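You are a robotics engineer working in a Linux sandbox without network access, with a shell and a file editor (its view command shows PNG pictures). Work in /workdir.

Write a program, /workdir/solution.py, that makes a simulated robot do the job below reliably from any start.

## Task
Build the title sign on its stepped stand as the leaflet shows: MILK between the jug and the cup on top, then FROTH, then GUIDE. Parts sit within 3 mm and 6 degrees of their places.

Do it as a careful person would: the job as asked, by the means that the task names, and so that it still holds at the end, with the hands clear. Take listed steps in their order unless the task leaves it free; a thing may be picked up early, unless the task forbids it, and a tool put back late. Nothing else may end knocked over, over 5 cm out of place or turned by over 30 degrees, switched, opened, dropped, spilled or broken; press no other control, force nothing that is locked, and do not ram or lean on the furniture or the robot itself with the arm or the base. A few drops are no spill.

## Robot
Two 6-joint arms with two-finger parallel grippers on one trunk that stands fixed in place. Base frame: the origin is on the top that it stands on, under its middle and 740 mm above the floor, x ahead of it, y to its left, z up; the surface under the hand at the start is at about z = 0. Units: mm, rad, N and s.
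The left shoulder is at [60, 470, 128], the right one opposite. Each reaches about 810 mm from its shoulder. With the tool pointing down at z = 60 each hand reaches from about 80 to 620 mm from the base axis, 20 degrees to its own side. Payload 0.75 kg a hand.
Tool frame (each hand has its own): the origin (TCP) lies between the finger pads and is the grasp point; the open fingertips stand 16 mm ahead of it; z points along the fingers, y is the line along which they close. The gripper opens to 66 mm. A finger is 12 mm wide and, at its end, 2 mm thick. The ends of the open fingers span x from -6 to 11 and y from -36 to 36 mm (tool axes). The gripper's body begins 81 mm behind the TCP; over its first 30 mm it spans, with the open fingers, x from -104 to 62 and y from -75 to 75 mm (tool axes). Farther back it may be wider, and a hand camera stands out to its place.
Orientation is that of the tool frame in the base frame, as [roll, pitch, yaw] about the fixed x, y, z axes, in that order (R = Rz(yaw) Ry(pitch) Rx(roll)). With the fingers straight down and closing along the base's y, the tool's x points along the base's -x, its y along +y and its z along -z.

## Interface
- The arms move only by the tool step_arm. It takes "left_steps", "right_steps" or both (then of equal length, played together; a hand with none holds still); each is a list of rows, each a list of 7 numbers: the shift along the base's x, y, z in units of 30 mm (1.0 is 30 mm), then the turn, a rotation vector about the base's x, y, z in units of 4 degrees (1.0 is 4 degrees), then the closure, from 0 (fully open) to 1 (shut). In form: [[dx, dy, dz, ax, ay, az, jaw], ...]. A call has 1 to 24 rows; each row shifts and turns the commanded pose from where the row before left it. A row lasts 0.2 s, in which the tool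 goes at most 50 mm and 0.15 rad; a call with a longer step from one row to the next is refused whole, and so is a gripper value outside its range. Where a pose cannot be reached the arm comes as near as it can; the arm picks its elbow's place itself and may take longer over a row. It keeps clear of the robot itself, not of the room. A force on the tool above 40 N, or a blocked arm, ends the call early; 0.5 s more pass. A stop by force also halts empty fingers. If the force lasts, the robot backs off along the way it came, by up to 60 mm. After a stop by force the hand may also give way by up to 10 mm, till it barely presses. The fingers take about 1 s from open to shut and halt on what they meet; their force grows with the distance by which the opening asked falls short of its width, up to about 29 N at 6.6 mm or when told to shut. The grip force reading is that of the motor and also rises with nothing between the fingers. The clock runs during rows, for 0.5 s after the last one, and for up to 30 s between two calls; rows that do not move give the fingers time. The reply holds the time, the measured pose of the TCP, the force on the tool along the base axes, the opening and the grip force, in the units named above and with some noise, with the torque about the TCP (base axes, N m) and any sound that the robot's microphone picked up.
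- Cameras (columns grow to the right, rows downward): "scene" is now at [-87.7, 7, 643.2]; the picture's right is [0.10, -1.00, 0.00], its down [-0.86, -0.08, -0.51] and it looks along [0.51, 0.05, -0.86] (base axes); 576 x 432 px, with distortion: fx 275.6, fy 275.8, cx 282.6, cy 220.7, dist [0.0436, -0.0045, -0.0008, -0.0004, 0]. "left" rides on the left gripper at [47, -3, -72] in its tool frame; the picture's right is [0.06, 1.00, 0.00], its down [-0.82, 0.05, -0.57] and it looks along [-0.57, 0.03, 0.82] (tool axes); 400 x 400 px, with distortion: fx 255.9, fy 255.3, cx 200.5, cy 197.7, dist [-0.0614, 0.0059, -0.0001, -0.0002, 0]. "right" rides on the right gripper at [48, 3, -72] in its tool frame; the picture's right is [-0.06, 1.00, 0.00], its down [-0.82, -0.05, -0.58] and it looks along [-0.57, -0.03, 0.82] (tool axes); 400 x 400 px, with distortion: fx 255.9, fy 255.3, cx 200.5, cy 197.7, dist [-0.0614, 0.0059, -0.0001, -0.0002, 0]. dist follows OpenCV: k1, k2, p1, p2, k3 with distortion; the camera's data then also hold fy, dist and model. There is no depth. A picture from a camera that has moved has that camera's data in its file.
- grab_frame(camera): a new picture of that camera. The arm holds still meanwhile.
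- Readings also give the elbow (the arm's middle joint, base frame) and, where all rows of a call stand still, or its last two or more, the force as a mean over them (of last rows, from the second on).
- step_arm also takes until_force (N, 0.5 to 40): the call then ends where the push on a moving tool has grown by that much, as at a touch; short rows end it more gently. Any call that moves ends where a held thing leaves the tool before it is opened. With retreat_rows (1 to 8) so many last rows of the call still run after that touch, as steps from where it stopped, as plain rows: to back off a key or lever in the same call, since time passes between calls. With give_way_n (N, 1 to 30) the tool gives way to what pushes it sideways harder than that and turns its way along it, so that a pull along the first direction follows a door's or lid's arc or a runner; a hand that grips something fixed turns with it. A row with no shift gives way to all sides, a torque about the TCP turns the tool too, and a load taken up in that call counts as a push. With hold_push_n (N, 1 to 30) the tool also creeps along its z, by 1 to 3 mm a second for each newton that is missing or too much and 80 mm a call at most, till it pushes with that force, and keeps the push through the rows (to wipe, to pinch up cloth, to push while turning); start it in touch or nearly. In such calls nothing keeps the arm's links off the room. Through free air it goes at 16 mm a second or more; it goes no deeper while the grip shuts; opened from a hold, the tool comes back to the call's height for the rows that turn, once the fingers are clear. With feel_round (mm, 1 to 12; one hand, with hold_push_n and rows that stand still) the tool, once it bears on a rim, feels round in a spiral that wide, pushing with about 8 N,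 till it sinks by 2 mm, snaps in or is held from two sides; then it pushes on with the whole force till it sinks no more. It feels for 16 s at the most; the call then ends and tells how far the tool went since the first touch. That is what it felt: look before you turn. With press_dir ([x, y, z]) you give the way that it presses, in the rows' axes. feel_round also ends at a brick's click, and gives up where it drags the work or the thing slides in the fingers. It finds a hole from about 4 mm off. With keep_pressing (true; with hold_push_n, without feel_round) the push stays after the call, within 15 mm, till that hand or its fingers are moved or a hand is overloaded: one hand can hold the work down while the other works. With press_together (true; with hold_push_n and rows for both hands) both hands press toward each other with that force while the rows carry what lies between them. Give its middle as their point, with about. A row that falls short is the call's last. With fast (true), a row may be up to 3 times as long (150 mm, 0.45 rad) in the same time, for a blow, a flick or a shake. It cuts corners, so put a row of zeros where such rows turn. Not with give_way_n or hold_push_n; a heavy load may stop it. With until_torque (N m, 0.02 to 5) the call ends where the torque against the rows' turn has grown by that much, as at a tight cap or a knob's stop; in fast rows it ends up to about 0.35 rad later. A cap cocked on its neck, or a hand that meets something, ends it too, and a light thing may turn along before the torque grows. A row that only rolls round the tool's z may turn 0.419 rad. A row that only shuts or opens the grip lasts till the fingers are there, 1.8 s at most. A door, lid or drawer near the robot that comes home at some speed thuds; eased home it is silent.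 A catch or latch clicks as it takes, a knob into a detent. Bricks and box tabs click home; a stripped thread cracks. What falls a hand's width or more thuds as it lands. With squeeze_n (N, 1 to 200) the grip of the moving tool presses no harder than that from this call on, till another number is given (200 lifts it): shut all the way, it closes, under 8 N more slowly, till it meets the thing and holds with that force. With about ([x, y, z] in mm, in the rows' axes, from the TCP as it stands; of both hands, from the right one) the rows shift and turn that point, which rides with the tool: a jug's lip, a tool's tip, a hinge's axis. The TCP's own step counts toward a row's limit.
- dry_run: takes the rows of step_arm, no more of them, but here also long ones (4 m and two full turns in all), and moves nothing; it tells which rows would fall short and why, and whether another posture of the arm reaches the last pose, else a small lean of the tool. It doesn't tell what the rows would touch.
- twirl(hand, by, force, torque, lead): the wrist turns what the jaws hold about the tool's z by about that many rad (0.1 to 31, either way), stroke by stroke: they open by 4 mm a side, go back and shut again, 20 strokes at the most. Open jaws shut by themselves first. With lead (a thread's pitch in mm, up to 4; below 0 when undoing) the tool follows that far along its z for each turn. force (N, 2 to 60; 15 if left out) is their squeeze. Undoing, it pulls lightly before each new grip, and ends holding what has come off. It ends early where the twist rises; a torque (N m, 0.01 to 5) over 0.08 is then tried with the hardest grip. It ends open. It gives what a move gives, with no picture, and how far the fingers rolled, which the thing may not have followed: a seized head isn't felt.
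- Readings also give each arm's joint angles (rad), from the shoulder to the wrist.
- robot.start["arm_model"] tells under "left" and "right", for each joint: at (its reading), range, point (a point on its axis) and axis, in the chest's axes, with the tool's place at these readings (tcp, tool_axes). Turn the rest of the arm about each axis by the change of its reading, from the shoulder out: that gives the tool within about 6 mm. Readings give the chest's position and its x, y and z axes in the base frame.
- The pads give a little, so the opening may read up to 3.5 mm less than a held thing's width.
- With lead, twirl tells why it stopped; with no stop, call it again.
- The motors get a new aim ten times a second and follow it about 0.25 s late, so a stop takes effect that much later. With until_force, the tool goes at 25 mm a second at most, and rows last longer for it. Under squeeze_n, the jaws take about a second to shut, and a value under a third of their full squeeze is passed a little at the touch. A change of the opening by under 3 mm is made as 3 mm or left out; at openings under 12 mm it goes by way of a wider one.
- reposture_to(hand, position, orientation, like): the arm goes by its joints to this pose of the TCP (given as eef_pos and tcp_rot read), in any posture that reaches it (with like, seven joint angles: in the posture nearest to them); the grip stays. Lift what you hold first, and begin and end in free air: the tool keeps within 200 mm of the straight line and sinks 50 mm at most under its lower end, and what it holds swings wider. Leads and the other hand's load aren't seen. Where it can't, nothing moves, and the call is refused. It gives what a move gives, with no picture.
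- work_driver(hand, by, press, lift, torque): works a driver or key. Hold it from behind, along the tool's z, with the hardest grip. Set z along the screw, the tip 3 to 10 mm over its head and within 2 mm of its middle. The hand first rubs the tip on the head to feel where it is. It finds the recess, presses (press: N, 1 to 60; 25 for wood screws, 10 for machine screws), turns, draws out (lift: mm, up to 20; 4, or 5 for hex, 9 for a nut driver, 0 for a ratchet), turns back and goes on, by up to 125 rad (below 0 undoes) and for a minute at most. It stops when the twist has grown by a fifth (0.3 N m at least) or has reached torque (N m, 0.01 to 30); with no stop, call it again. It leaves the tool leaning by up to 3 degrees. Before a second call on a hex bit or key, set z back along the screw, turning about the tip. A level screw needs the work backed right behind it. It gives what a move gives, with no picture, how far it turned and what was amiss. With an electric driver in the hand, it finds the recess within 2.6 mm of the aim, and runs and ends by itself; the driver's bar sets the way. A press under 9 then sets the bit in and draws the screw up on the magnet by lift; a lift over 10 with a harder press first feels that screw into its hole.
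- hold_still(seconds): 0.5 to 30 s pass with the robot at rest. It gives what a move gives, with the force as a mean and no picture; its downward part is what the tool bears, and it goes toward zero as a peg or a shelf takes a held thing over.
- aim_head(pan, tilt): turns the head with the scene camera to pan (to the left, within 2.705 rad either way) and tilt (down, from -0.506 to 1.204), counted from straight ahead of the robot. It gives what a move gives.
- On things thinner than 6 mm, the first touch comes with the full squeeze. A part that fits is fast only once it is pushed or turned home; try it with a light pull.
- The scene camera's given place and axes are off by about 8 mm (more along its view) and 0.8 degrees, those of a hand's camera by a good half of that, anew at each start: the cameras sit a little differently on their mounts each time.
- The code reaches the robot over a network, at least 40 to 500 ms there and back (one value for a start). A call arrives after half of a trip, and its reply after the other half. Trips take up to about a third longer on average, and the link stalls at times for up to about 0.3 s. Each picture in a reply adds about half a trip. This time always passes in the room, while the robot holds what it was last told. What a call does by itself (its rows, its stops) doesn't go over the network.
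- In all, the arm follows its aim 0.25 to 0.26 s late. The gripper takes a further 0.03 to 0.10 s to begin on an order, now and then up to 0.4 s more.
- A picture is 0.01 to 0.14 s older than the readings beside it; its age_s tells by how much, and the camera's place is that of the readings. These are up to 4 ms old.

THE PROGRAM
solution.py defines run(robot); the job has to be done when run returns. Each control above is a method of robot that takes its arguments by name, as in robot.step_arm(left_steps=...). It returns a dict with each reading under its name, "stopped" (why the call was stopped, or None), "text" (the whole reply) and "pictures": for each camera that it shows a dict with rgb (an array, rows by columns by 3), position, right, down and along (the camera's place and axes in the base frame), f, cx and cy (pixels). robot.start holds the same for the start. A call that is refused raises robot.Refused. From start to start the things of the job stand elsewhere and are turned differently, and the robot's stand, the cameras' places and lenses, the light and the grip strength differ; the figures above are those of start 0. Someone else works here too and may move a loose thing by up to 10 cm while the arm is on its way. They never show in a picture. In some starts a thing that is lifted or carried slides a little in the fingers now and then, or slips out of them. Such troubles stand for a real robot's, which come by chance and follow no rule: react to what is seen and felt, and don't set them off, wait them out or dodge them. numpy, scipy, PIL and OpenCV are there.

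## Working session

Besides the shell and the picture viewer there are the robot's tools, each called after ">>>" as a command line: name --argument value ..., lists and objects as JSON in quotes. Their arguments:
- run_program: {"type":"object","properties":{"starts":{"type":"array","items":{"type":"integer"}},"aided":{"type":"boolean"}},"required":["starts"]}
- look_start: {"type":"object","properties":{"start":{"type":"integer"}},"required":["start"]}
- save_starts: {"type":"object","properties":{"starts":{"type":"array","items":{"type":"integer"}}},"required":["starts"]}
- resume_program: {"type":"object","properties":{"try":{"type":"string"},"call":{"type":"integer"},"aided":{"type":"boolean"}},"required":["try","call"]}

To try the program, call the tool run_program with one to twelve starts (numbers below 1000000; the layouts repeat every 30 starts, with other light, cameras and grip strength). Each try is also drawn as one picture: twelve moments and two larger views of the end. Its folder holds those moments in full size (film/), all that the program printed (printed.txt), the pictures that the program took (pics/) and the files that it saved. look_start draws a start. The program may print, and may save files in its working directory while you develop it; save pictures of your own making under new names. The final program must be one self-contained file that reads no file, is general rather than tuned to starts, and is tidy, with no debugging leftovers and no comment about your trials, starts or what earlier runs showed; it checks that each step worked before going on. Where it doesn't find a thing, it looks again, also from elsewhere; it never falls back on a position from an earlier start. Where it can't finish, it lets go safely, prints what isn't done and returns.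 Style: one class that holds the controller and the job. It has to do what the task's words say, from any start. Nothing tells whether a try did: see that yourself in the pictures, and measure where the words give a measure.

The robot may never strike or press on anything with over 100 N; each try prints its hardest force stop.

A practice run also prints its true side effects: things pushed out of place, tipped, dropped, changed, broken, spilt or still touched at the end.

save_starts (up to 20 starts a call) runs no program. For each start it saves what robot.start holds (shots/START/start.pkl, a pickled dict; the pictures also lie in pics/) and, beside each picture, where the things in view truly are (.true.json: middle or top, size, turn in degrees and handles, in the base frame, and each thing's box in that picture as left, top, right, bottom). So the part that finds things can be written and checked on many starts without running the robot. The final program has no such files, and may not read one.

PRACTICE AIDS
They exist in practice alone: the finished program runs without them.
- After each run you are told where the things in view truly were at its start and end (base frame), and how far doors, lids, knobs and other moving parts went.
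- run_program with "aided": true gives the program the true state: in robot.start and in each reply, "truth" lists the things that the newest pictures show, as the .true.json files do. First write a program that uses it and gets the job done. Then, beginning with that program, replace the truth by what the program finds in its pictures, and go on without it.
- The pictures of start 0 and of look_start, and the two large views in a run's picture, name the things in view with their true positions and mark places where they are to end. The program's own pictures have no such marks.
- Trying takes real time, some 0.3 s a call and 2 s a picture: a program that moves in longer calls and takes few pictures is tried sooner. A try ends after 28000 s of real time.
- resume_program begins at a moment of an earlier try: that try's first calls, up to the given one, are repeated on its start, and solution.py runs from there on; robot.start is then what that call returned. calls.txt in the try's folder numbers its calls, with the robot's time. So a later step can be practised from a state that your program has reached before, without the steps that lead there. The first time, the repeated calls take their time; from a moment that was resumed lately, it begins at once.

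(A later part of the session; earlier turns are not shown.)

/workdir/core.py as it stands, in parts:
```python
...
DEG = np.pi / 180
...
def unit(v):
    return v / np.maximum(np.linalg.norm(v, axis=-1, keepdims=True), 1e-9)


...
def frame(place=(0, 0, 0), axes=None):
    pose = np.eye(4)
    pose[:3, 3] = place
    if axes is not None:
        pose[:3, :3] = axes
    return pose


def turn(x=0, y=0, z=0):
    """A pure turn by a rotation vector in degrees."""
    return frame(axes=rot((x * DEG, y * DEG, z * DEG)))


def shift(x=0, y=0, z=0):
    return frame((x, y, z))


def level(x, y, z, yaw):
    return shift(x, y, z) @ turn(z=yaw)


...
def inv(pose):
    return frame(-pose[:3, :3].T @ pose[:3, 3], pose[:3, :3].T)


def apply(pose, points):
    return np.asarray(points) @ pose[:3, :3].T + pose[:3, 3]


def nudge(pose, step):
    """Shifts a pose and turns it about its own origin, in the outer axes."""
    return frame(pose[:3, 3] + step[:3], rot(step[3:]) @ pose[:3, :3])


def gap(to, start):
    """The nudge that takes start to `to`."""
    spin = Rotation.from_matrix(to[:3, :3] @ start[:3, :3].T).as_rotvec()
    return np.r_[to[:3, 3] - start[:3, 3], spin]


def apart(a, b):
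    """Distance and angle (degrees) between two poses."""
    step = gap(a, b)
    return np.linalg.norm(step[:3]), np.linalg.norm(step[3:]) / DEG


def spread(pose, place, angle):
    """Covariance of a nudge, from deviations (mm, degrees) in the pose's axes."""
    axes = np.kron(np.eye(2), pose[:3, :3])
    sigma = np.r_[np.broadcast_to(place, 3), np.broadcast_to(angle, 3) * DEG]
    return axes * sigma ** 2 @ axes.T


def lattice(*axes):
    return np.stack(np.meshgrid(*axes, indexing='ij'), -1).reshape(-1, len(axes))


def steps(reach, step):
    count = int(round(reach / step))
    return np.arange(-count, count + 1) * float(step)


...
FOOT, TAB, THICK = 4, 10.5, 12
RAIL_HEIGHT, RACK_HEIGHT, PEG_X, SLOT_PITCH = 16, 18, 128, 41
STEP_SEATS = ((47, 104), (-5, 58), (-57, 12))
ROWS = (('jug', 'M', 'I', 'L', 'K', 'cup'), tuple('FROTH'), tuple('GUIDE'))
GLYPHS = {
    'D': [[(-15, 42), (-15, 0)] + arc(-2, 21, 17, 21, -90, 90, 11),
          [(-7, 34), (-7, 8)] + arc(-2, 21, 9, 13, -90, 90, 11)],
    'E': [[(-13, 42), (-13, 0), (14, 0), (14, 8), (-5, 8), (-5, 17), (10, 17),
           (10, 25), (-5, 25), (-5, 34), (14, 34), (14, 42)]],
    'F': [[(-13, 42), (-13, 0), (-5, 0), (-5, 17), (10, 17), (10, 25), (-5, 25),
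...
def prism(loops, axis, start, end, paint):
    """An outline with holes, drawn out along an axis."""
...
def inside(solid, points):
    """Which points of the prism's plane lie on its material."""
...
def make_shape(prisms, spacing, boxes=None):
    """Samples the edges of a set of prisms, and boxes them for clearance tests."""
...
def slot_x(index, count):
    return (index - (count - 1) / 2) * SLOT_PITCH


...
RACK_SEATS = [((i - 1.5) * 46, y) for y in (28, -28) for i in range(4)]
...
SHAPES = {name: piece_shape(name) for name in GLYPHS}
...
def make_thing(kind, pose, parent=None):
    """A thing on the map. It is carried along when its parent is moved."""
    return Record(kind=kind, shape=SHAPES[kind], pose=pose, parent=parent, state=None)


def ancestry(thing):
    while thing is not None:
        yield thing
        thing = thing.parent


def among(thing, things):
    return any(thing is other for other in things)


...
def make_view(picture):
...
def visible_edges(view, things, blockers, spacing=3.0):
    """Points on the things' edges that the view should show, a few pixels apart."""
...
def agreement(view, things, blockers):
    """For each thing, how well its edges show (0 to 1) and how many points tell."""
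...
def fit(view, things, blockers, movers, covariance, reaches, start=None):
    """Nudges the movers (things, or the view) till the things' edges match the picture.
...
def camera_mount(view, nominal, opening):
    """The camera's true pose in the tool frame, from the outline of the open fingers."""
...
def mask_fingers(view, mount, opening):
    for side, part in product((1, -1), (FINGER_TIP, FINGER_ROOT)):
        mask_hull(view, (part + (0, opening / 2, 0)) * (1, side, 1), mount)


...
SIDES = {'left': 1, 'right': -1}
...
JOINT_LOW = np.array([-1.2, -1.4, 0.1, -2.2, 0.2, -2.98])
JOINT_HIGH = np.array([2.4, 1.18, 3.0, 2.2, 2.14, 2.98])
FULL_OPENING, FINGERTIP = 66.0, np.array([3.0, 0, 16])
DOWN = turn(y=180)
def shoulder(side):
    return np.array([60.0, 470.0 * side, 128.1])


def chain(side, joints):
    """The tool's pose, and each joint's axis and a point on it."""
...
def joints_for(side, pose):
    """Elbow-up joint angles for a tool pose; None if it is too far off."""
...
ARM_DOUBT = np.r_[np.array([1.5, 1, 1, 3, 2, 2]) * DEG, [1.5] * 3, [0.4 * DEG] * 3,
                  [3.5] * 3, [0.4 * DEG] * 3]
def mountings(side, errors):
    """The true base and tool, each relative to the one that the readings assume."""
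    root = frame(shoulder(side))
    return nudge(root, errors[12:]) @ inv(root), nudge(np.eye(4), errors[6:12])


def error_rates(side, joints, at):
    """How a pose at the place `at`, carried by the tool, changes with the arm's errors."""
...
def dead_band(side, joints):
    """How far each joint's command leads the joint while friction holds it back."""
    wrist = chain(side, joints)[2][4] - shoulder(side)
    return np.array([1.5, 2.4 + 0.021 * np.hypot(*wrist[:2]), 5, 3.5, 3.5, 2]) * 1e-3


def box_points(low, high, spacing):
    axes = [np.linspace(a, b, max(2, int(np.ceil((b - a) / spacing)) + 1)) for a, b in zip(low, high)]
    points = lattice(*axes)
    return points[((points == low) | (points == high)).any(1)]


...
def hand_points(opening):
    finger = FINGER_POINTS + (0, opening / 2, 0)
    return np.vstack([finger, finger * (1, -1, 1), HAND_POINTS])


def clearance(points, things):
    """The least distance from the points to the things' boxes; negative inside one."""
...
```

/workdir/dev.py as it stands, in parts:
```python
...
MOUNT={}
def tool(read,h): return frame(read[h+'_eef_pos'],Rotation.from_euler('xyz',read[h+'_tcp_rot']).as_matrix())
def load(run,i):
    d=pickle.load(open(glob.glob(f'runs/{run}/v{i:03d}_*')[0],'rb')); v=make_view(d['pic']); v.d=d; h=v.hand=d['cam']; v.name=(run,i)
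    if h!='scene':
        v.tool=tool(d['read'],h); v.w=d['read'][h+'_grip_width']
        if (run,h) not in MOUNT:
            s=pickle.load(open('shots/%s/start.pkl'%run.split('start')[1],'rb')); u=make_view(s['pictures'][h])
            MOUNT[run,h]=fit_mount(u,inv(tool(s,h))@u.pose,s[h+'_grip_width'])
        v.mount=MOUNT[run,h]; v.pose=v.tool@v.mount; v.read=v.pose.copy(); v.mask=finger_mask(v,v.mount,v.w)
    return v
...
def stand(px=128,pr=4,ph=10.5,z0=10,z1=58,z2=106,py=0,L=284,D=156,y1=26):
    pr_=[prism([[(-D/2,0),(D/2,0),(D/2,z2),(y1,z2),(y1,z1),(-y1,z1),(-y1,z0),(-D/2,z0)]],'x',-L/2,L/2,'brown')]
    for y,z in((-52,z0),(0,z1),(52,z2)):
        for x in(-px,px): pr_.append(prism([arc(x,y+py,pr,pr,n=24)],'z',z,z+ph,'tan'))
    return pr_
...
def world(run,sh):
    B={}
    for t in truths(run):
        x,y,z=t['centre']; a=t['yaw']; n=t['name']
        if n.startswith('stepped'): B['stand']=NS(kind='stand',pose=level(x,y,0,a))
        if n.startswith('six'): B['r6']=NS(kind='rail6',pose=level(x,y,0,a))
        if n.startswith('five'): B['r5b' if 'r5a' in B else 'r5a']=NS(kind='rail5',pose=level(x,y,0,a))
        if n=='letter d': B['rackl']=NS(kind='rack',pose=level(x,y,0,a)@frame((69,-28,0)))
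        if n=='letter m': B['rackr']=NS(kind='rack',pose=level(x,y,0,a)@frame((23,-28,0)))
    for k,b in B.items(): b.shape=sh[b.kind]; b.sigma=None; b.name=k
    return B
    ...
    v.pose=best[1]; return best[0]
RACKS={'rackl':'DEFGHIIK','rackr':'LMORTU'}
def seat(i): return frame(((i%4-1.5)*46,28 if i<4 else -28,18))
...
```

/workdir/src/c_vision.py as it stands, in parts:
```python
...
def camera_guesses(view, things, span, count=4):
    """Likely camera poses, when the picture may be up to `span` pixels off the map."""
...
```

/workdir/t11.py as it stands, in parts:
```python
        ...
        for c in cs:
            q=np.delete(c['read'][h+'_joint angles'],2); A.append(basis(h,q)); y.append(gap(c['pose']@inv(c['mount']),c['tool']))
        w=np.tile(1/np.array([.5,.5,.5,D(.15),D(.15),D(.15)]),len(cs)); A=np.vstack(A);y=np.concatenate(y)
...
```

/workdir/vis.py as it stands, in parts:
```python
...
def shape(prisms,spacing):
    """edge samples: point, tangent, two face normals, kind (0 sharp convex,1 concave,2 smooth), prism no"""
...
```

```bash
cd /workdir/src && cat > f_plan.py <<'EOF'
# ---------------------------------------------------------------- grips

def is_rail(thing):
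    return thing.kind.startswith('rail')


def face_grip(x, z, facing, lean):
    """The tool in a part's frame: fingertips at (x, z), camera and lean toward `facing` x."""
    return shift(x, 0, z) @ turn(z=90 + 90 * facing) @ turn(y=180 - lean) @ frame(-FINGERTIP)


def make_grip(pose, cost, width, facing):
    return Record(pose=pose, cost=cost, width=width, facing=facing)


def piece_grips(kind):
    """Grips on a piece's two faces, with the pads well on the material."""
    glyph = SHAPES[kind].prisms[0]
    pad = lattice(steps(4, 2) + FINGERTIP[0], [0], FINGERTIP[2] - np.array([0.5, 2, 4, 6, 9]))
    grips = []
    for facing, lean in product((1, -1), (0, 10, 20, 30, 38)):
        options = []
        for x, depth in product(steps(12, 2), (7, 10, 13, 16)):
            pose = face_grip(x, glyph.high[1] - depth, facing, lean)
            cover = inside(glyph, apply(pose, pad)[:, [0, 2]]).mean()
            cost = 8 * (1 - cover) + abs(x) / 12 + abs(depth - 13) / 4 + (lean / 25) ** 2
            options.append((cost, x, pose))
        chosen = []
        for cost, x, pose in sorted(options, key=lambda item: item[0]):
            if len(chosen) < 3 and all(abs(x - other) >= 6 for other in chosen):
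                chosen.append(x)
                grips.append(make_grip(pose, cost, THICK, facing))
    return grips


def rail_grips():
    return [make_grip(face_grip(facing * offset, 7, facing, lean), (offset / 30) ** 2 + (lean / 22) ** 2,
                      28, facing)
            for facing, offset, lean in product((1, -1), (-20, 0, 20, 40, 60), (0, 10, 20, 30, 40))]


GRIPS = {kind: piece_grips(kind) for kind in GLYPHS}
GRIPS.update(rail5=rail_grips(), rail6=rail_grips())


EOF
cat > g_core.py <<'EOF'
class SignBuilder:
    """Holds the map of the table, drives both arms and does the job."""

    def __init__(self, robot):
        self.robot = robot
        self.covariance = np.zeros((0, 0))
        self.things = []
        self.obstacles = []
        self.stopped = None
        self.arms = [self.make_arm(name) for name in SIDES]

    def make_arm(self, name):
        start = self.robot.start
        arm = Record(name=name, side=SIDES[name], errors=np.zeros(len(ARM_DOUBT)),
                     state=self.new_state(np.diag(ARM_DOUBT ** 2)), local=np.eye(4),
                     sag=np.zeros(6), lead=np.zeros(6), held=None, hold=None, grip=None)
        self.read(arm, start)
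        arm.command, arm.aim, arm.opening = arm.joints, arm.joints, arm.width
        view = make_view(start['pictures'][name])
        arm.mount = camera_mount(view, inv(chain(arm.side, arm.joints)[0]) @ view.pose, arm.width)
        return arm

    # ------------------------------------------------------------ the map

    def new_state(self, covariance):
        """Adds unknowns to the joint estimate; returns their indices."""
        count = len(self.covariance)
        self.covariance = np.pad(self.covariance, (0, len(covariance)))
        self.covariance[count:, count:] = covariance
        return np.arange(count, len(self.covariance))

    def put_on_map(self, thing, pose, place, angle, parent=None):
        """Notes where a thing is, give or take `place` mm and `angle` degrees."""
        thing.pose, thing.parent = pose, parent
        if thing.state is None:
            thing.state = self.new_state(np.eye(6))
        self.covariance[thing.state] = self.covariance[:, thing.state] = 0
        self.loosen(thing, place, angle)
        if not among(thing, self.things):
            self.things.append(thing)
        return thing

    def take_off_map(self, thing):
        self.things = [other for other in self.things if other is not thing]

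    def loosen(self, thing, place, angle):
        """Allows for a slide and a turn; single numbers mean on a level."""
        level_axes = np.isscalar(place)
        self.covariance[np.ix_(thing.state, thing.state)] += spread(
            np.eye(4) if level_axes else thing.pose, (place, place, 0.05) if level_axes else place,
            (0.02, 0.02, angle) if level_axes else angle)

    def family(self, thing):
        return [other for other in self.things if among(thing, ancestry(other))]

    def carry(self, thing, pose):
        """Moves a thing on the map, with all that rides on it."""
        motion = pose @ inv(thing.pose)
        for member in self.family(thing):
            member.pose = motion @ member.pose

    def refine(self, view, things, reaches=(4, 2, 2), lead=None, guesses=(None,), needed=0.0):
        """Fits things to a picture and updates map and calibration if they match.

        With guesses for the pose of `lead` (a thing or the view), the best one is used.
        """
        movers = [view]
        for thing in things:
            movers += [link for link in ancestry(thing) if not among(link, movers)]
        links = np.zeros((6 * len(movers), len(self.covariance)))
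        links[:6, view.state] = view.rates
        for number, thing in enumerate(movers[1:], 1):
            links[6 * number:6 * number + 6, thing.state] = np.eye(6)
        prior = links @ self.covariance @ links.T
        prior[:6, :6] += view.jitter
        blockers = self.things + view.riders
        saved = [(item, item.pose) for item in [view] + blockers]
        judged = things if lead is None or lead is view else [t for t in things if among(lead, ancestry(t))]
        best = Record(score=-1.0)
        for guess in guesses:
            start = np.zeros(len(prior))
            if guess is not None:
                at = 6 * next(i for i, mover in enumerate(movers) if mover is lead)
                start[at:at + 6] = gap(guess, lead.pose)
            nudges, posterior = fit(view, things, blockers, movers, prior, reaches, start)
            scores, counts = agreement(view, judged, blockers)
            score = scores @ counts / (counts.sum() + 5)
            if score > best.score:
                best = Record(score=score, nudges=nudges, posterior=posterior)
            for item, pose in saved:
                item.pose = pose
        if best.score < needed:
            return best.score
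        gain = self.covariance @ links.T @ np.linalg.inv(prior)
        self.covariance -= gain @ (prior - best.posterior) @ gain.T
        self.covariance = (self.covariance + self.covariance.T) / 2
        change = gain @ best.nudges
        for thing in sorted(self.things, key=lambda t: -len(list(ancestry(t)))):
            self.carry(thing, nudge(thing.pose, change[thing.state]))
        for arm in self.arms:
            arm.errors = arm.errors + change[arm.state]
        seen_from = nudge(view.pose, best.nudges[:6])
        for rider in view.riders:
            rider.pose = seen_from @ inv(view.pose) @ rider.pose
        view.pose = seen_from
        if view.arm is not None:
            view.arm.local = np.eye(4)
            view.arm.local = view.pose @ inv(self.tool(view.arm) @ view.arm.mount)
        return best.score

    def snap(self, arm):
        """A picture from a hand's camera, posed by the calibrated readings."""
        view = make_view(self.robot.grab_frame(camera=arm.name)['pictures'][arm.name])
        self.covariance[arm.state, arm.state] += (0.01 * ARM_DOUBT) ** 2
        arm.local = np.eye(4)
        view.pose = self.tool(arm) @ arm.mount
        view.arm, view.state, view.riders = arm, arm.state, []
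        view.rates = error_rates(arm.side, arm.joints + arm.errors[:6], view.pose[:3, 3])
        view.jitter = spread(view.pose, 0.6, 0.2)
        mask_fingers(view, arm.mount, max(arm.width, arm.grip.width if arm.held else 0))
        if arm.held:
            arm.held.pose, arm.held.parent = self.tool(arm) @ arm.hold, view
            view.riders.append(arm.held)
        return view

    def showing(self, view, least=12):
        """The things of which the view should show enough to judge them."""
        edges = visible_edges(view, self.things, self.things + view.riders)
        counts = np.bincount(edges.owner, minlength=len(self.things))
        return [thing for thing, count in zip(self.things, counts) if count >= least]

    def score(self, view, thing):
        scores, counts = agreement(view, [thing], self.things + view.riders)
        return scores[0] * counts[0] / (counts[0] + 5)

    def doubt(self, thing):
        return np.sqrt(self.covariance[thing.state[:2], thing.state[:2]].max())

    # ------------------------------------------------------------ moving

    def read(self, arm, reply):
        axes = Rotation.from_euler('xyz', reply[arm.name + '_tcp_rot']).as_matrix()
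        joints = joints_for(arm.side, frame(reply[arm.name + '_eef_pos'], axes))
        coarse = np.delete(reply[arm.name + '_joint angles'], 2)
        arm.joints = joints if joints is not None and np.abs(joints - coarse).max() < 0.05 else coarse
        arm.width = reply[arm.name + '_grip_width']

    def tool(self, arm, joints=None):
        """Where the tool truly is at these readings (by default the present ones)."""
        base, hand = mountings(arm.side, arm.errors)
        joints = arm.joints if joints is None else joints
        return arm.local @ base @ chain(arm.side, joints + arm.errors[:6])[0] @ hand

    def joints(self, arm, pose):
        """The readings at which the tool truly has this pose; None if out of reach."""
        base, hand = mountings(arm.side, arm.errors)
        joints = joints_for(arm.side, inv(arm.local @ base) @ pose @ inv(hand))
        if joints is None:
            return None
        joints = joints - arm.errors[:6]
        return joints if ((joints > JOINT_LOW) & (joints < JOINT_HIGH)).all() else None

    def send(self, arm, commands, **options):
        """Plays joint commands, one a row. Returns False if the robot cut them short."""
        poses = [chain(arm.side, joints)[0] for joints in [arm.command] + commands]
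        closure = float(np.clip(1 - arm.opening / FULL_OPENING, 0, 1))
        rows = [(gap(b, a) / np.repeat((30, 4 * DEG), 3)).tolist() + [closure]
                for a, b in zip(poses, poses[1:])]
        arm.command = commands[-1]
        for first in range(0, len(rows), 24):
            reply = self.robot.step_arm(**{arm.name + '_steps': rows[first:first + 24]}, **options)
            for each in self.arms:
                self.read(each, reply)
            self.stopped = reply['stopped']
            if self.stopped:
                arm.command, arm.aim = arm.joints + arm.sag, arm.joints
                return False
        return True

    def follow(self, arm, path, pace=45.0, free=True):
        """Goes through joint waypoints at `pace` mm a row, allowing for sag and friction.

        In free air the sag is learned anew from where the arm comes to rest.
        """
        commands, before, last = [arm.command], arm.joints, arm.joints if free else arm.aim
        for joints in path:
            band, way = dead_band(arm.side, joints), joints - last
            arm.lead = np.where(np.abs(way) > 4e-4, np.sign(way), arm.lead)
            start, end = commands[-1], joints + arm.sag + band * arm.lead
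            stretch = 1.2 * np.abs(end - start) @ (600, 600, 500, 200, 200, 0), np.abs(end - start).sum()
            samples = [chain(arm.side, q)[0] for q in np.linspace(start, end, 2 + int(stretch[1] * 3))]
            strides = np.max([apart(a, b) for a, b in zip(samples, samples[1:])], 0) * (len(samples) - 1)
            count = int(max(strides[0] / pace, strides[1] / (pace / 6))) + 1
            commands += list(np.linspace(start, end, count + 1)[1:])
            last = joints
        arm.aim = last
        if not self.send(arm, commands[1:] + [commands[-1]] * (pace > 20)):
            return False
        if free:
            lag = arm.command - arm.joints
            moved = (np.abs(way) > 2e-3) & (np.abs(arm.joints - before) > 2e-3)
            arm.sag = np.where(moved, lag - band * arm.lead, np.clip(arm.sag, lag - band, lag + band))
            arm.lead = (lag - arm.sag) / band
        return True

    def glide(self, arm, poses, pace=12.0, free=True):
        """Takes the tool through poses along straight lines."""
        path, last = [], self.tool(arm, None if free else arm.aim)
        for pose in poses:
            step = gap(pose, last)
            count = int(np.linalg.norm(step[:3]) / 25) + 1
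            path += [self.joints(arm, nudge(last, step * (k + 1) / count)) for k in range(count)]
            last = pose
        if any(joints is None for joints in path):
            raise Setback('out of reach')
        return self.follow(arm, path, pace, free)

    def settle(self, arm, pose, point=FINGERTIP, tolerance=0.8, tries=6):
        """Brings a point of the tool to rest within `tolerance`, and twice that in height."""
        for _ in range(tries):
            miss = apply(self.tool(arm), point) - apply(pose, point)
            if np.linalg.norm(miss * (1, 1, 0.5)) < tolerance and apart(self.tool(arm), pose)[1] < 1:
                break
            self.glide(arm, [pose])
        return apply(self.tool(arm), point) - apply(pose, point)

    def set_jaws(self, arm, opening, rows=1):
        arm.opening = opening
        return self.send(arm, [arm.command] * rows)

    # ------------------------------------------------------------ planning

    def surroundings(self, but=None):
        return [thing for thing in self.things + self.obstacles if thing is not but]

    def swept(self, arm, joints):
        """Points on the hand, the forearm and what the hand holds."""
        tool, (_, _, pivots) = self.tool(arm, joints), chain(arm.side, joints)
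        points = [apply(tool, hand_points(max(arm.width, arm.opening))),
                  np.linspace(pivots[2], pivots[4], 8) - (0, 0, 40)]
        if arm.held:
            points.append(apply(tool @ arm.hold, box_points(arm.held.shape.low, arm.held.shape.high, 12)))
        return np.vstack(points)

    def room(self, arm, joints, things):
        points = self.swept(arm, joints)
        return min(clearance(points, things), points[:, 2].min())

    def raised(self, arm, joints, height, pull):
        """The posture with the tool higher up and drawn toward the shoulder."""
        pose = self.tool(arm, joints)
        inward = unit((shoulder(arm.side) - pose[:3, 3]) * (1, 1, 0))
        for extra in range(0, 150, 15):
            joints = self.joints(arm, frame(inward * (pull + extra) + (0, 0, height)) @ pose)
            if joints is not None and joints[2] > 0.55:
                return joints
        return None

    def route(self, arm, goal):
        """Joint waypoints to the goal that keep clear of everything on the map."""
        things, start = self.surroundings(), arm.joints
        rooms = [self.room(arm, joints, things) for joints in (start, goal)]
        ends = [self.tool(arm, joints)[:3, 3] for joints in (start, goal)]
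        best = None
        for pull, rise in product((0, 80, 160), (0, 25, 50, 90, 140, 200)):
            top = max(ends[0][2], ends[1][2], 90 if np.linalg.norm(ends[0] - ends[1]) > 100 else 0) + rise
            path = [self.raised(arm, joints, top - end[2], pull) for joints, end in zip((start, goal), ends)]
            if any(joints is None for joints in path):
                continue
            path, worst = [start] + path + [goal], 0.0
            for a, b in zip(path, path[1:]):
                for joints in np.linspace(a, b, 2 + int(np.abs(b - a) @ (22, 20, 20, 10, 10, 6)))[1:]:
                    place = self.tool(arm, joints)[:3, 3]
                    wanted = min([22] + [room - 3 + 0.25 * np.linalg.norm(place - end)
                                         for room, end in zip(rooms, ends)])
                    worst = min(worst, self.room(arm, joints, things) - wanted)
                    if best and worst < best[0]:
                        break
            if best is None or worst > best[0]:
                best = worst, path[1:]
            if worst == 0:
                break
        if best is None or best[0] < -10:
            raise Setback('no clear way')
        return best[1]

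    def travel(self, arm, pose):
        """Takes the tool to a pose in free air, the other arm first making way."""
        arm.local = np.eye(4)
        goal = self.joints(arm, pose)
        if goal is None:
            raise Setback('out of reach')
        path = self.route(arm, goal)
        path = [b for a, b in zip([arm.joints] + path, path) if np.abs(b - a).max() > 0.01] or [goal]
        return self.follow(arm, path)

    def park(self, arm):
        self.travel(arm, shift(250, 470 * arm.side, 280) @ DOWN)

    def grip_cost(self, arm, grip, pose, thing, margin):
        """What it costs to work a part at `pose` with this grip; infinite if it can't be done."""
        tool = pose @ grip.pose
        postures = [self.joints(arm, shift(z=height) @ tool) for height in (0, 40)]
        if any(joints is None for joints in postures):
            return np.inf
        cost = max(0, 1.0 - postures[1][2]) ** 2 * 12 + max(0, np.abs(postures[0][5]) - 2.6) * 8
        points = apply(tool, hand_points(grip.width + margin))
        room = min(clearance(points, [t for t in self.surroundings(thing)
                                      if not (is_rail(thing) and t.kind == 'stand')]), points[:, 2].min())
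        if postures[1][2] < 0.45 or room < 1:
            return np.inf
        return cost + max(0, 5 - room) ** 2 / 5

    def options(self, thing, pose, margin):
        return {(a, g): self.grip_cost(arm, grip, pose, thing, margin)
                for a, arm in enumerate(self.arms) for g, grip in enumerate(GRIPS[thing.kind])}

    def plan(self, thing, targets):
        """The arm, the grip and the place for the next move of a part toward its target."""
        grips = GRIPS[thing.kind]
        taking = self.options(thing, thing.pose, 0)
        best = np.inf, None
        for target in targets:
            placing = self.options(thing, target, 0)
            for (a, g), cost in taking.items():
                cost += placing[a, g] + grips[g].cost
                if cost < best[0]:
                    best = cost, (self.arms[a], grips[g], target)
        return best


class Setback(Exception):
    """A step that could not be done as planned."""


EOF
cd /workdir && cat > build.sh <<'EOF'
#!/bin/bash
cd /workdir && cat src/[a-z]_*.py > core.py
EOF
chmod +x build.sh && ./build.sh && cat > harness.py <<'EOF'
from core import *
import core, os, json, pickle, time
np.set_printoptions(precision=2,suppress=True,linewidth=220)
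def truths(n):
    T=[]
    for c in('scene','left','right'):
        for t in json.load(open(f'/workdir/shots/{n%30}/pics/000_{c}.true.json'))['things']:
            if not any(t['name']==u['name'] and t['centre']==u['centre'] for u in T): T.append(t)
    return T
def draw(view,things,scale=2,blockers=None):
    im=cv2.resize(view.rgb[:,:,::-1].copy(),None,fx=scale,fy=scale,interpolation=cv2.INTER_CUBIC)
    if things:
        e=visible_edges(view,things,blockers or things)
        for p,o in zip(e.pixels,e.owner):
            cv2.circle(im,tuple(int(x) for x in np.round(((p+.5)*scale-.5)*4)),3,(255,0,255) if things[o].parent is view else (0,0,255),-1,cv2.LINE_AA,2)
    return np.ascontiguousarray(im[::-1,::-1]) if view.size[0]==400 else im
def grid(ims,cols,out='/workdir/tmp/a.png'):
    ims=list(ims)
    while len(ims)%cols: ims.append(ims[0]*0)
    cv2.imwrite(out,np.vstack([np.hstack(ims[i:i+cols]) for i in range(0,len(ims),cols)]))
class Dev(SignBuilder):
    n=0
    def seed(s,n=None):
        n=int(os.getcwd().split('start')[1].split('_')[0]) if n is None else n; s.start=n; s.rails=[]; s.pieces=[]
        for t in truths(n):
            x,y,z=t['centre']; a=t['yaw']; k=t['name']
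            if k.startswith('stepped'): s.stand=s.put_on_map(make_thing('stand',None),level(x,y,0,a),1,.5)
            if 'rail' in k: s.rails.append(s.put_on_map(make_thing('rail6' if 'six' in k else 'rail5',None),level(x,y,0,a),1.5,.6))
            if k in('letter d','letter m'):
                rack=s.put_on_map(make_thing('rack',None),level(x,y,0,a)@shift(69 if k[-1]=='d' else 23,-28,0),(1.5,1.5,.3),(.02,.02,.6))
                for c,(u,v) in zip('DEFGHIIK' if k[-1]=='d' else 'LMORTU',RACK_SEATS):
                    if c=='R' and not any(t['name']=='letter r' and t['centre'][2]>35 for t in truths(n)): continue
                    s.pieces.append(s.put_on_map(make_thing(c,None),rack.pose@shift(u,v,RACK_HEIGHT+.2),(.5,.5,.2),(.3,.3,1.5),rack))
            if 'jug' in k or 'cup' in k or (k=='letter r' and 25<z<35): s.pieces.append(s.put_on_map(make_thing('jug' if 'jug' in k else 'cup' if 'cup' in k else 'R',None),level(x,y,TAB,a),1.5,1.5))
        SHAPES['leaflet']=make_shape([prism([[(85,0),(260,0),(260,450),(235,450),(85,130)]],'x',-200,200,'x')],100,[((-200,95,0),(200,260,130)),((-200,130,0),(200,260,220)),((-200,170,0),(200,260,450))])
        s.obstacles.append(make_thing('leaflet',s.stand.pose))
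    def save(s,view,name):
        im=draw(view,s.things+view.riders); cv2.putText(im,'%d %s'%(s.n,name),(5,24),0,.8,(0,255,255),2)
        cv2.imwrite('d%03d.jpg'%s.n,im,[1,88]); s.n+=1
EOF
cat > ds.py <<'EOF'
import sys,cv2,numpy as np,glob
from harness import grid
run=glob.glob('/workdir/runs/'+sys.argv[1])[0]; sz=int(sys.argv[3])
grid([cv2.resize(cv2.imread(f'{run}/d{int(i):03d}.jpg'),(sz,sz),interpolation=cv2.INTER_AREA) for i in sys.argv[4:]],int(sys.argv[2]))
EOF
cat > t14.py <<'EOF'
from harness import *
for n in range(30):
    s=Dev(Record(start=pickle.load(open(f'shots/{n}/start.pkl','rb')))); s.seed(n); t=time.time(); out=[]
    for r in s.rails:
        y,z=STEP_SEATS[0 if r.kind=='rail6' else 1]; T=s.stand.pose@shift(0,y,z)
        c,p=s.plan(r,[T,T@turn(z=180)]); out.append('%s:%s%.0f'%(r.kind[-1],p[0].name[0],c) if p else r.kind[-1]+':--')
    s.things=[t for t in s.things if not is_rail(t)]; used=[]
    for row,(y,z) in zip(ROWS,STEP_SEATS):
        for i,k in enumerate(row):
            ps=[p for p in s.pieces if p.kind==k and not among(p,used)]
            if not ps: continue
            used.append(ps[0]); T=s.stand.pose@shift(slot_x(i,len(row)),y,z+16); c,p=s.plan(ps[0],[T])
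            can=[min(v for (a,g),v in s.options(ps[0],P,0).items())<1e9 for P in(ps[0].pose,T)]
            out.append('%s:%s%.0f'%(k,p[0].name[0],c) if p else k+':'+'-P'[not can[0]]+'-T'[not can[1]])
    print(n,s.stand.pose[:2,3],*out,'%.1fs'%(time.time()-t))
EOF
python3 t14.py
```

```text
0 [400.   3.] 5:l1 5:r1 6:r2 jug:-- M:r7 I:l3 L:-- K:-- F:l2 R:r3 O:r3 T:r1 H:l5 G:l2 U:r3 I:l1 D:l2 E:l3 2.1s
1 [427. -98.] 5:r0 5:r0 6:r1 jug:r4 M:r3 I:-- L:r3 K:r4 F:l3 R:r2 O:r2 T:r1 H:-- G:l3 U:r2 I:l3 D:l5 E:-- 2.1s
2 [405. -23.] 5:r1 5:r0 6:r2 jug:-- M:r7 I:l3 L:r4 K:-- F:l2 R:r4 O:r3 T:r1 H:l5 G:l3 U:r2 I:l1 D:l3 E:l3 2.1s
3 [399.   0.] 5:l1 5:r1 6:l2 jug:-- M:r8 I:l3 L:r5 K:l8 F:l2 R:r3 O:r3 T:r1 H:l5 G:l4 U:r3 I:l1 D:l3 E:l3 2.2s
4 [393. -87.] 5:l3 5:r0 6:r3 jug:-- M:r3 I:-- L:r3 K:-- F:l3 R:r2 O:r2 T:r1 H:-- G:l2 U:r2 I:l2 D:l4 E:l6 2.2s
5 [ 408. -101.] 5:l4 5:r0 6:r0 jug:r4 I:-- K:-- cup:r0 F:l3 H:-- G:l3 I:l3 D:l5 E:-- 1.3s
6 [422.   6.] 5:l1 5:r1 6:l2 jug:-- M:-- I:l3 L:r6 K:-- F:l2 R:-- O:r3 T:r1 H:l5 G:l2 U:r3 I:l1 D:l3 E:l3 2.0s
7 [397. -92.] 5:l4 5:r0 6:r0 jug:r3 M:r3 I:-- L:r5 K:-- F:l3 O:r2 T:r1 H:-- G:P- U:r2 I:l2 D:l10 E:l9 2.0s
8 [ 418. -103.] 5:r0 5:r0 6:r1 jug:r6 M:r3 I:-- L:r3 K:-- F:l3 O:r2 T:r1 H:-- G:l3 U:r2 I:l3 D:l5 E:-- 1.9s
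9 [403. -55.] 5:l2 5:r0 6:r1 jug:r6 M:r4 I:l5 L:r4 K:-- F:l2 R:r3 O:r2 T:r1 H:-- G:l3 U:r2 I:l2 D:l3 E:l4 2.1s
10 [308.  14.] 5:l0 5:r0 6:l0 jug:l1 M:r3 I:l1 L:r13 K:l4 F:l2 R:r3 O:r2 T:r1 H:l3 G:l2 U:r2 I:l1 D:l2 E:l2 2.5s
11 [362. -30.] 5:r0 5:r0 6:r1 jug:r5 M:r4 I:l2 L:r3 K:l6 F:l2 R:r3 O:r2 T:r1 H:l5 G:l4 U:r2 I:l1 D:l3 E:l3 2.3s
12 [408. -96.] 5:l3 5:r0 6:r1 jug:P- M:r3 I:-- L:r3 K:-- F:l2 R:r2 O:r2 T:r1 H:-- G:l2 U:r2 I:l3 D:l4 E:-- 2.1s
13 [419. -91.] 5:r0 5:r0 6:r1 jug:r4 M:r3 I:-- L:r3 K:-- F:l3 R:r2 O:r2 T:r1 H:-- G:l4 U:r2 I:l3 D:-- E:-- 2.1s
14 [306.  -6.] 5:l0 5:r0 6:l1 jug:r3 M:r3 I:l1 L:r3 K:l4 F:l2 R:r2 O:r2 T:r1 H:l4 G:l2 U:r2 I:l1 D:l2 E:l2 2.4s
15 [351. -78.] 5:l1 5:r0 6:r0 jug:r2 M:r1 I:l4 L:P- K:-- F:l2 R:r2 O:r2 T:r1 H:l8 G:l4 U:r2 I:l1 D:l3 E:l4 2.3s
16 [388. -93.] 5:l2 5:r0 6:r0 jug:r4 M:r2 I:-- L:r5 K:r7 F:l2 R:r2 O:r2 T:r1 H:-- G:l4 U:r2 I:l2 D:l4 E:l6 2.3s
17 [348. -33.] 5:l1 5:r0 6:r0 jug:r5 M:r3 I:l3 L:r3 K:l7 F:l2 R:r2 O:r2 T:r1 H:l5 G:l2 U:r2 I:l1 D:l3 E:l3 2.4s
18 [392. -92.] 5:r0 5:r0 6:r0 jug:r3 M:r2 I:-- L:r3 K:-- F:l3 R:r2 O:r2 T:r1 H:-- G:l2 U:r2 I:l2 D:l4 E:l6 2.2s
19 [430. -92.] 5:r0 5:r0 6:r1 jug:r7 M:r4 I:-- L:r4 K:r4 F:l3 R:r2 O:r2 T:r1 H:-- G:l3 U:r2 I:l3 D:l5 E:-- 2.0s
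20 [ 344. -121.] 5:l3 5:r0 6:r0 jug:r1 M:r1 I:r4 L:r2 K:r2 F:l2 R:r2 O:r2 T:r1 H:-- G:l2 U:r2 I:l2 D:l4 E:-- 2.4s
21 [ 372. -133.] 5:r0 5:r0 6:r0 jug:-- M:r1 I:r4 L:r2 K:r2 F:l3 O:r2 T:r1 H:-- G:l3 U:r2 I:r2 D:l5 E:-- 2.1s
22 [349. -93.] 5:l2 5:r0 6:r0 jug:r3 M:r1 I:l4 L:r2 K:r5 F:l2 R:r2 O:r2 T:r1 H:-- G:l3 U:r2 I:l2 D:l3 E:l5 2.3s
23 [396. -79.] 5:r0 5:r0 6:r1 jug:-- M:r3 I:l5 L:r7 K:r4 F:l2 O:r2 T:r1 H:-- G:l2 U:r2 I:l2 D:l4 E:l6 2.0s
24 [257.  57.] 5:l0 5:r0 6:l0 jug:r9 M:r4 I:l1 L:r3 K:l2 F:l2 O:r2 T:r1 H:l2 G:l2 U:r3 I:l1 D:l2 E:l2 2.4s
25 [407. -77.] 5:r1 5:r0 6:r1 jug:r5 M:r4 I:l5 L:r4 K:-- F:l3 R:r3 O:r2 T:r1 H:-- G:l5 U:r2 I:l2 D:l4 E:l6 2.2s
26 [407. -41.] 5:r0 5:r0 6:r1 M:r5 I:l5 L:r4 K:-- F:l2 O:r2 T:r1 H:l8 G:l2 U:r2 I:l1 D:l3 E:l4 1.8s
27 [392. -32.] 5:l1 5:r0 6:r1 jug:l1 M:r5 I:l3 L:r4 K:-- F:l2 R:r3 O:r2 T:r1 H:l5 G:l4 U:r2 I:l1 D:l3 E:l3 2.1s
28 [416.   5.] 5:l1 5:r1 6:r3 jug:-- M:-- I:l3 L:r5 K:-- F:l2 R:r3 O:r3 T:r1 H:l5 G:l2 U:r3 I:l1 D:l3 E:l3 2.1s
29 [377.  14.] 5:l0 5:r1 6:r1 jug:-- M:P- I:l6 L:P- K:-- F:l2 R:r3 O:r5 T:P- H:l4 G:l2 U:P- I:l1 D:l2 E:l2 2.1s
```

```bash
cd /workdir && cat > solution.py <<'EOF'
import sys; sys.path.insert(0,'/workdir')
from harness import *
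class X(Dev):
    def look(s,arm,name='',big=False):
        v=s.snap(arm); p=v.pose; th=s.showing(v)
        if big: sc=s.refine(v,th,(8,5,3,2),v,camera_guesses(v,th,36))
        else: sc=s.refine(v,th)
        g=gap(v.pose,p); msg='look %d %s %s sc %.2f dcam %s'%(s.n,arm.name[0],name,sc,np.r_[g[:3],g[3:]/DEG])
        if arm.held:
            h=arm.held; h.pose=v.pose@inv(arm.mount)@arm.hold; p=h.pose
            fit(v,[h],s.things+[h],[h],spread(h.pose,(1.5,.5,1.5),(1.5,3,1.5)),(6,3,2))
            arm.hold=arm.mount@inv(v.pose)@h.pose; g=gap(inv(p)@h.pose,np.eye(4)); msg+=' held %.2f %s'%(s.score(v,h),np.r_[g[:3],g[3:]/DEG])
        print(msg); s.save(v,name); return v
    def rel(s,arm,T,name):
        g=gap(inv(T)@s.tool(arm)@arm.hold,np.eye(4)); print('  ',name,np.r_[g[:3],g[3:]/DEG],'w',arm.width,s.stopped or '')
    def settle(s,arm,pose,point=FINGERTIP,tolerance=.8,tries=6):
        out=[]
        for _ in range(tries+1):
            miss=apply(s.tool(arm),point)-apply(pose,point); out.append(miss.round(1))
            if np.linalg.norm(miss*(1,1,.5))<tolerance and apart(s.tool(arm),pose)[1]<1 or _==tries: break
            s.glide(arm,[pose])
        print('   settle',*out)
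    def pick(s,arm,t,grip):
        arm.opening=grip.width+16; arm.grip=grip
        s.travel(arm,shift(z=38)@t.pose@grip.pose); v=s.look(arm,'pre '+t.kind); print('   score',s.score(v,t))
        T=t.pose@grip.pose
        s.glide(arm,[shift(z=18)@T]); s.settle(arm,shift(z=18)@T,tolerance=2)
        s.glide(arm,[T]); s.settle(arm,T,tolerance=1.2,tries=3)
        s.set_jaws(arm,0)
        hold=inv(s.tool(arm))@t.pose; ideal=inv(grip.pose); g=gap(hold,ideal); print('   closed w',arm.width,np.r_[g[:3],g[3:]/DEG])
        arm.hold=nudge(ideal,g*(1,0,1,0,1,0)); arm.held=t; s.take_off_map(t)
        s.glide(arm,[shift(z=16)@s.tool(arm),shift(z=40)@T],free=True); s.look(arm,'lifted')
    def release(s,arm,T,parent):
        t=arm.held; s.set_jaws(arm,arm.grip.width+8); arm.held=None
        s.put_on_map(t,T,(.5,.5,.5),(.4,.4,1.5 if not is_rail(t) else .2),parent)
        s.glide(arm,[shift(z=40)@s.tool(arm)]); arm.opening=50; s.set_jaws(arm,50); v=s.look(arm,'after'); g=gap(inv(T)@t.pose,np.eye(4)); print('   after score',s.score(v,t),np.r_[g[:3],g[3:]/DEG])
    def rail(s,t,row):
        y,z=STEP_SEATS[row]; T=s.stand.pose@shift(0,y,z); c,(arm,grip,T)=s.plan(t,[T,T@turn(z=180)]); L=inv(s.stand.pose)@T
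        print('RAIL',row,arm.name,grip.pose[:3,3],c)
        for a in s.arms:
            if a is not arm: s.park(a)
        s.pick(arm,t,grip)
        roll=turn(x=4*np.sign(L[0,0])*(row>0))
        at=lambda h:s.stand.pose@L@shift(z=h)@roll@inv(arm.hold)
        s.travel(arm,at(36)); s.look(arm,'over'); s.glide(arm,[at(20)]); s.look(arm,'near'); s.settle(arm,at(19))
        T=s.stand.pose@L; s.rel(arm,T,'hover')
        s.glide(arm,[at(11)],6,False); s.rel(arm,T,'11')
        s.glide(arm,[at(4)],6,False); s.rel(arm,T,'4'); s.look(arm,'down')
        s.release(arm,s.stand.pose@L,s.stand); return t,L[0,0]>0
    def piece(s,t,rail,i,mode,off=(0,0)):
        r,fw=rail; L=turn(z=0 if fw else 180)@shift(slot_x(i,int(r.kind[-1])),0,16); c,p=s.plan(t,[r.pose@L])
        if not p: print('skip',t.kind); return
        arm,grip,T=p; print('PIECE',t.kind,mode,off,arm.name,apply(grip.pose,FINGERTIP),grip.facing,np.arccos(-grip.pose[2,2])/DEG)
        for a in s.arms:
            if a is not arm and abs(s.tool(a)[1,3])<400: s.park(a)
        s.pick(arm,t,grip)
        f=grip.facing; corner=np.array([9*f,-4,-TAB])
        def at(x,y,h,tilt=0): return r.pose@L@shift(f*x+off[0],-y+off[1],h+TAB)@frame(corner)@turn(x=tilt,y=f*tilt)@frame(-corner)@inv(arm.hold)
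        tab=lambda:apply(arm.hold,(0,0,-TAB))
        if mode=='tilt':
            s.travel(arm,at(-1.5,-1.5,25,5)); s.look(arm,'over'); s.glide(arm,[at(-1.5,-1.5,5,5)]); s.look(arm,'near'); s.settle(arm,at(-1.5,-1.5,4,5),tab()); T=r.pose@L; s.rel(arm,T,'hover')
            for name,P in(('touch',[at(-1.5,-1.5,-3,5)]),('slide',[at(2.5,2.5,-4,5)]),('sink',[at(2,2,-8,3)]),('seat',[at(0,0,-13,0)])):
                s.glide(arm,P,3,False); s.rel(arm,T,name)
        else:
            s.travel(arm,at(0,0,25)); s.look(arm,'over'); s.glide(arm,[at(0,0,5)]); s.look(arm,'near'); s.settle(arm,at(0,0,4),tab(),.5,8); T=r.pose@L; s.rel(arm,T,'hover')
            s.glide(arm,[at(0,0,-4)],3,False); s.rel(arm,T,'touch')
            if (inv(T)@s.tool(arm)@arm.hold)[2,3]>TAB-2:
                if mode=='feel':
                    rep=s.robot.step_arm(**{arm.name+'_steps':[[0,0,0,0,0,0,1.]]*4},hold_push_n=5,feel_round=3,press_dir=[0,0,-1]); print(rep['stopped'],rep['text'][:400])
                    s.read(arm,rep); arm.command=arm.joints+arm.sag; arm.aim=arm.joints; s.rel(arm,T,'felt')
                else:
                    for k in range(2):
                        s.glide(arm,[at(a*np.cos(b),a*np.sin(b),-5) for a,b in zip(np.linspace(1+2*k,3+2*k,24),np.arange(24)*np.pi/4)],3,False); s.rel(arm,T,'wiggle')
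                        if (inv(T)@s.tool(arm)@arm.hold)[2,3]<TAB-2: break
            if mode!='feel': s.glide(arm,[at(0,0,-13)],3,False); s.rel(arm,T,'seat')
        s.look(arm,'down'); s.rel(arm,T,'seen')
        s.release(arm,r.pose@L,r)
def run(robot):
    s=X(robot); s.seed()
    for arm in s.arms:
        for yaw,p in((0,(-60,-150,190)),(-70,(-200,-60,200))):
            s.travel(arm,s.stand.pose@shift(p[0]*arm.side,p[1],p[2])@turn(z=90+yaw*arm.side)@DOWN); s.look(arm,'cal',True)
        print(arm.errors[:6]/DEG,arm.errors[6:9],arm.errors[12:15]); s.park(arm)
    five=[r for r in s.rails if r.kind=='rail5']; R={}
    R[2]=s.rail(five[0],2); R[1]=s.rail(five[1],1); R[0]=s.rail([r for r in s.rails if r.kind=='rail6'][0],0)
    get=lambda k:[p for p in s.pieces if p.kind==k and p.parent.kind=='rack'][0]
    for k,row,i,mode,off in(('I',0,2,'plain',(0,0)),('O',1,2,'tilt',(0,0)),('T',1,3,'feel',(1.2,1.2)),('F',1,0,'tilt',(1,-1)),('I',2,2,'plain',(1.2,1.2)),('G',2,0,'plain',(0,0))):
        s.piece(get(k),R[row],i,mode,off)
EOF
```

```text
(no output)
```

>>> run_program --starts '[0]'

```text
start 0: the program ran to its end; ended at 236 s after 150 calls; force stops 0; side effects: none; picture: runs/009_start0/film.png
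truly, at the start (base frame, mm): stepped sign stand middle [400.0, 3.0, 59.0], turned -94.0 degrees; five-slot rail middle [175.0, 196.0, 8.0], turned -92.0 degrees; letter g middle [406.0, 210.0, 37.0], turned -99.0 degrees; letter u middle [431.0, -273.0, 38.0], turned -54.0 degrees; letter i middle [358.0, 264.0, 38.0], turned -99.0 degrees; letter d middle [428.0, 346.0, 38.0], turned -99.0 degrees; letter e middle [421.0, 301.0, 38.0], turned -99.0 degrees; five-slot rail middle [174.0, -181.0, 8.0], turned 73.0 degrees; letter f middle [413.0, 255.0, 38.0], turned -99.0 degrees; letter r middle [531.0, -314.0, 38.0], turned -54.0 degrees; letter o middle [504.0, -277.0, 37.0], turned -54.0 degrees; letter t middle [404.0, -235.0, 38.0], turned -54.0 degrees; letter h middle [373.0, 355.0, 38.0], turned -99.0 degrees; six-slot rail middle [267.0, 27.0, 8.0], turned -91.0 degrees; wooden jug picture middle [268.0, -293.0, 29.0], turned -178.0 degrees; letter m middle [477.0, -240.0, 38.0], turned -54.0 degrees
truly, at the end (base frame, mm): stepped sign stand middle [400.0, 3.0, 59.0], turned -94.0 degrees; five-slot rail middle [343.0, 7.0, 22.0], turned 86.0 degrees; letter g middle [406.0, 210.0, 37.0], turned -99.0 degrees; letter u middle [431.0, -273.0, 38.0], turned -54.0 degrees; letter i middle [358.0, 264.0, 38.0], turned -99.0 degrees; letter d middle [428.0, 346.0, 38.0], turned -99.0 degrees; letter e middle [421.0, 301.0, 38.0], turned -99.0 degrees; five-slot rail middle [395.0, 4.0, 68.0], turned 86.0 degrees; letter f middle [413.0, 255.0, 38.0], turned -99.0 degrees; letter r middle [531.0, -314.0, 38.0], turned -54.0 degrees; letter o middle [400.0, -41.0, 92.0], turned 74.0 degrees; letter t middle [404.0, -235.0, 38.0], turned -54.0 degrees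; letter h middle [373.0, 355.0, 38.0], turned -99.0 degrees; six-slot rail middle [447.0, 0.0, 114.0], turned -94.0 degrees; wooden jug picture middle [268.0, -293.0, 29.0], turned -178.0 degrees; letter m middle [477.0, -240.0, 38.0], turned -54.0 degrees
2 -1.6 -1.3] [ 0.3  0.2 -0.9]
   closed w 11.2 [-1.09 -0.72 -0.25  0.11 -0.14  0.32]
look 23 l lifted sc 0.77 dcam [ 0.22 -0.24  0.02 -0.08 -0.11 -0.05] held 0.72 [-0.46 -0.35  0.43 -0.4  -0.11  0.51]
look 24 l over sc 0.77 dcam [-0.03 -0.15 -1.29 -0.1   0.07 -0.1 ] held 0.72 [-0.06  0.03  0.02  0.04 -0.02  0.11]
look 25 l near sc 0.82 dcam [-0.2  -0.01 -0.83 -0.06  0.02 -0.03] held 0.78 [ 0.   -0.02 -0.03 -0.04  0.09 -0.16]
   settle [ 0.   2.7 -0.8] [ 0.4  1.8 -0.7] [ 0.5  0.  -0.2] [-0.2 -1.9  0.5] [-0.  -0.6 -4. ] [-0.4  0.2 -2. ] [ 0.1 -0.2  1.8] [ 0.8 -0.3  2.2] [ 1.1 -0.7  2.8]
   hover [ 0.59  1.12 17.33  0.21 -0.27  0.2 ] w 11.2 
   touch [ 0.48  0.34 10.59  0.35 -0.43 -0.  ] w 11.2 
   wiggle [ 0.95  0.08  6.28 -0.32 -0.16 -0.48] w 11.2 
   seat [ 0.81  0.46  0.35 -0.15 -0.28  0.08] w 11.2 
look 26 l down sc 0.80 dcam [-0.1  -0.03 -0.58 -0.07 -0.05 -0.08] held 0.75 [-0.02  0.06  0.01  0.04  0.03  0.  ]
   seen [ 0.82  0.55  0.42 -0.06 -0.26  0.03] w 11.2 
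look 27 l after sc 0.75 dcam [-0.32 -0.33 -0.62 -0.09 -0.09 -0.12]
   after score 0.7492808880327 [ 0.59  0.27  0.48  0.05 -0.19 -0.42]
PIECE O tilt (0, 0) right [ 6.  0. 33.] 1 20.00000000000001
look 28 r pre O sc 0.66 dcam [ 0.31 -0.63  0.1   0.14 -0.1   0.09]
   score 0.0
   settle [-0.1  1.7 -2.5] [-0.   0.1 -3.9]
   settle [-0.6  0.6 -2. ] [-1.5  0.8 -4.6] [ 0.2  0.8 -0.8]
   closed w 11.4 [-0.7   0.82 -5.18  0.18  0.21  0.15]
look 29 r lifted sc 0.58 dcam [ 0.45 -0.01  0.27  0.25 -0.07  0.05] held 0.71 [ 0.41 -0.17  0.82 -0.37  0.93 -0.28]
look 30 r over sc 0.17 dcam [-0.54  0.19  0.08  0.1   0.11  0.11] held 0.78 [ 0.33 -0.02  0.55  0.01 -0.13  0.17]
look 31 r near sc 0.13 dcam [-0.43 -0.02 -0.12 -0.05  0.08  0.09] held 0.73 [ 0.07 -0.02 -0.1   0.03 -0.45  0.18]
   settle [ 2.2  3.4 -0.3] [ 3.5  4.3 34.1] [ 3.3  3.9 40.9] [ 3.2  2.8 39.5] [ 3.9  3.1 37. ] [ 4.3  4.5 37.1] [ 3.   4.7 38.1]
   hover [-2.69  0.33 99.78  4.88  5.12  0.17] w 11.4 
   touch [-3.32  0.39 80.59  5.03  5.41  0.25] w 11.4 
   slide [-1.49  0.28 77.55  5.14  5.52  0.08] w 11.4 
   sink [-1.4  -0.21 65.22  2.87  3.44 -0.06] w 11.4 
   seat [-1.33 -0.46 49.05 -0.04  0.21 -0.12] w 11.4 
look 32 r down sc 0.19 dcam [-0.12 -0.08  0.14  0.   -0.01 -0.04] held 0.87 [ 0.46  0.05 -0.02  0.05 -0.91  0.01]
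   seen [-1.04 -0.31 49.54  0.09 -0.65 -0.23] w 11.4 
look 33 r after sc 0.12 dcam [ 0.   -0.01  0.14  0.03  0.02 -0.05]
   after score 0.0 [  126.08   -44.9  22200.63     0.      -0.       0.  ]
skip T
skip F
skip I
skip G
```

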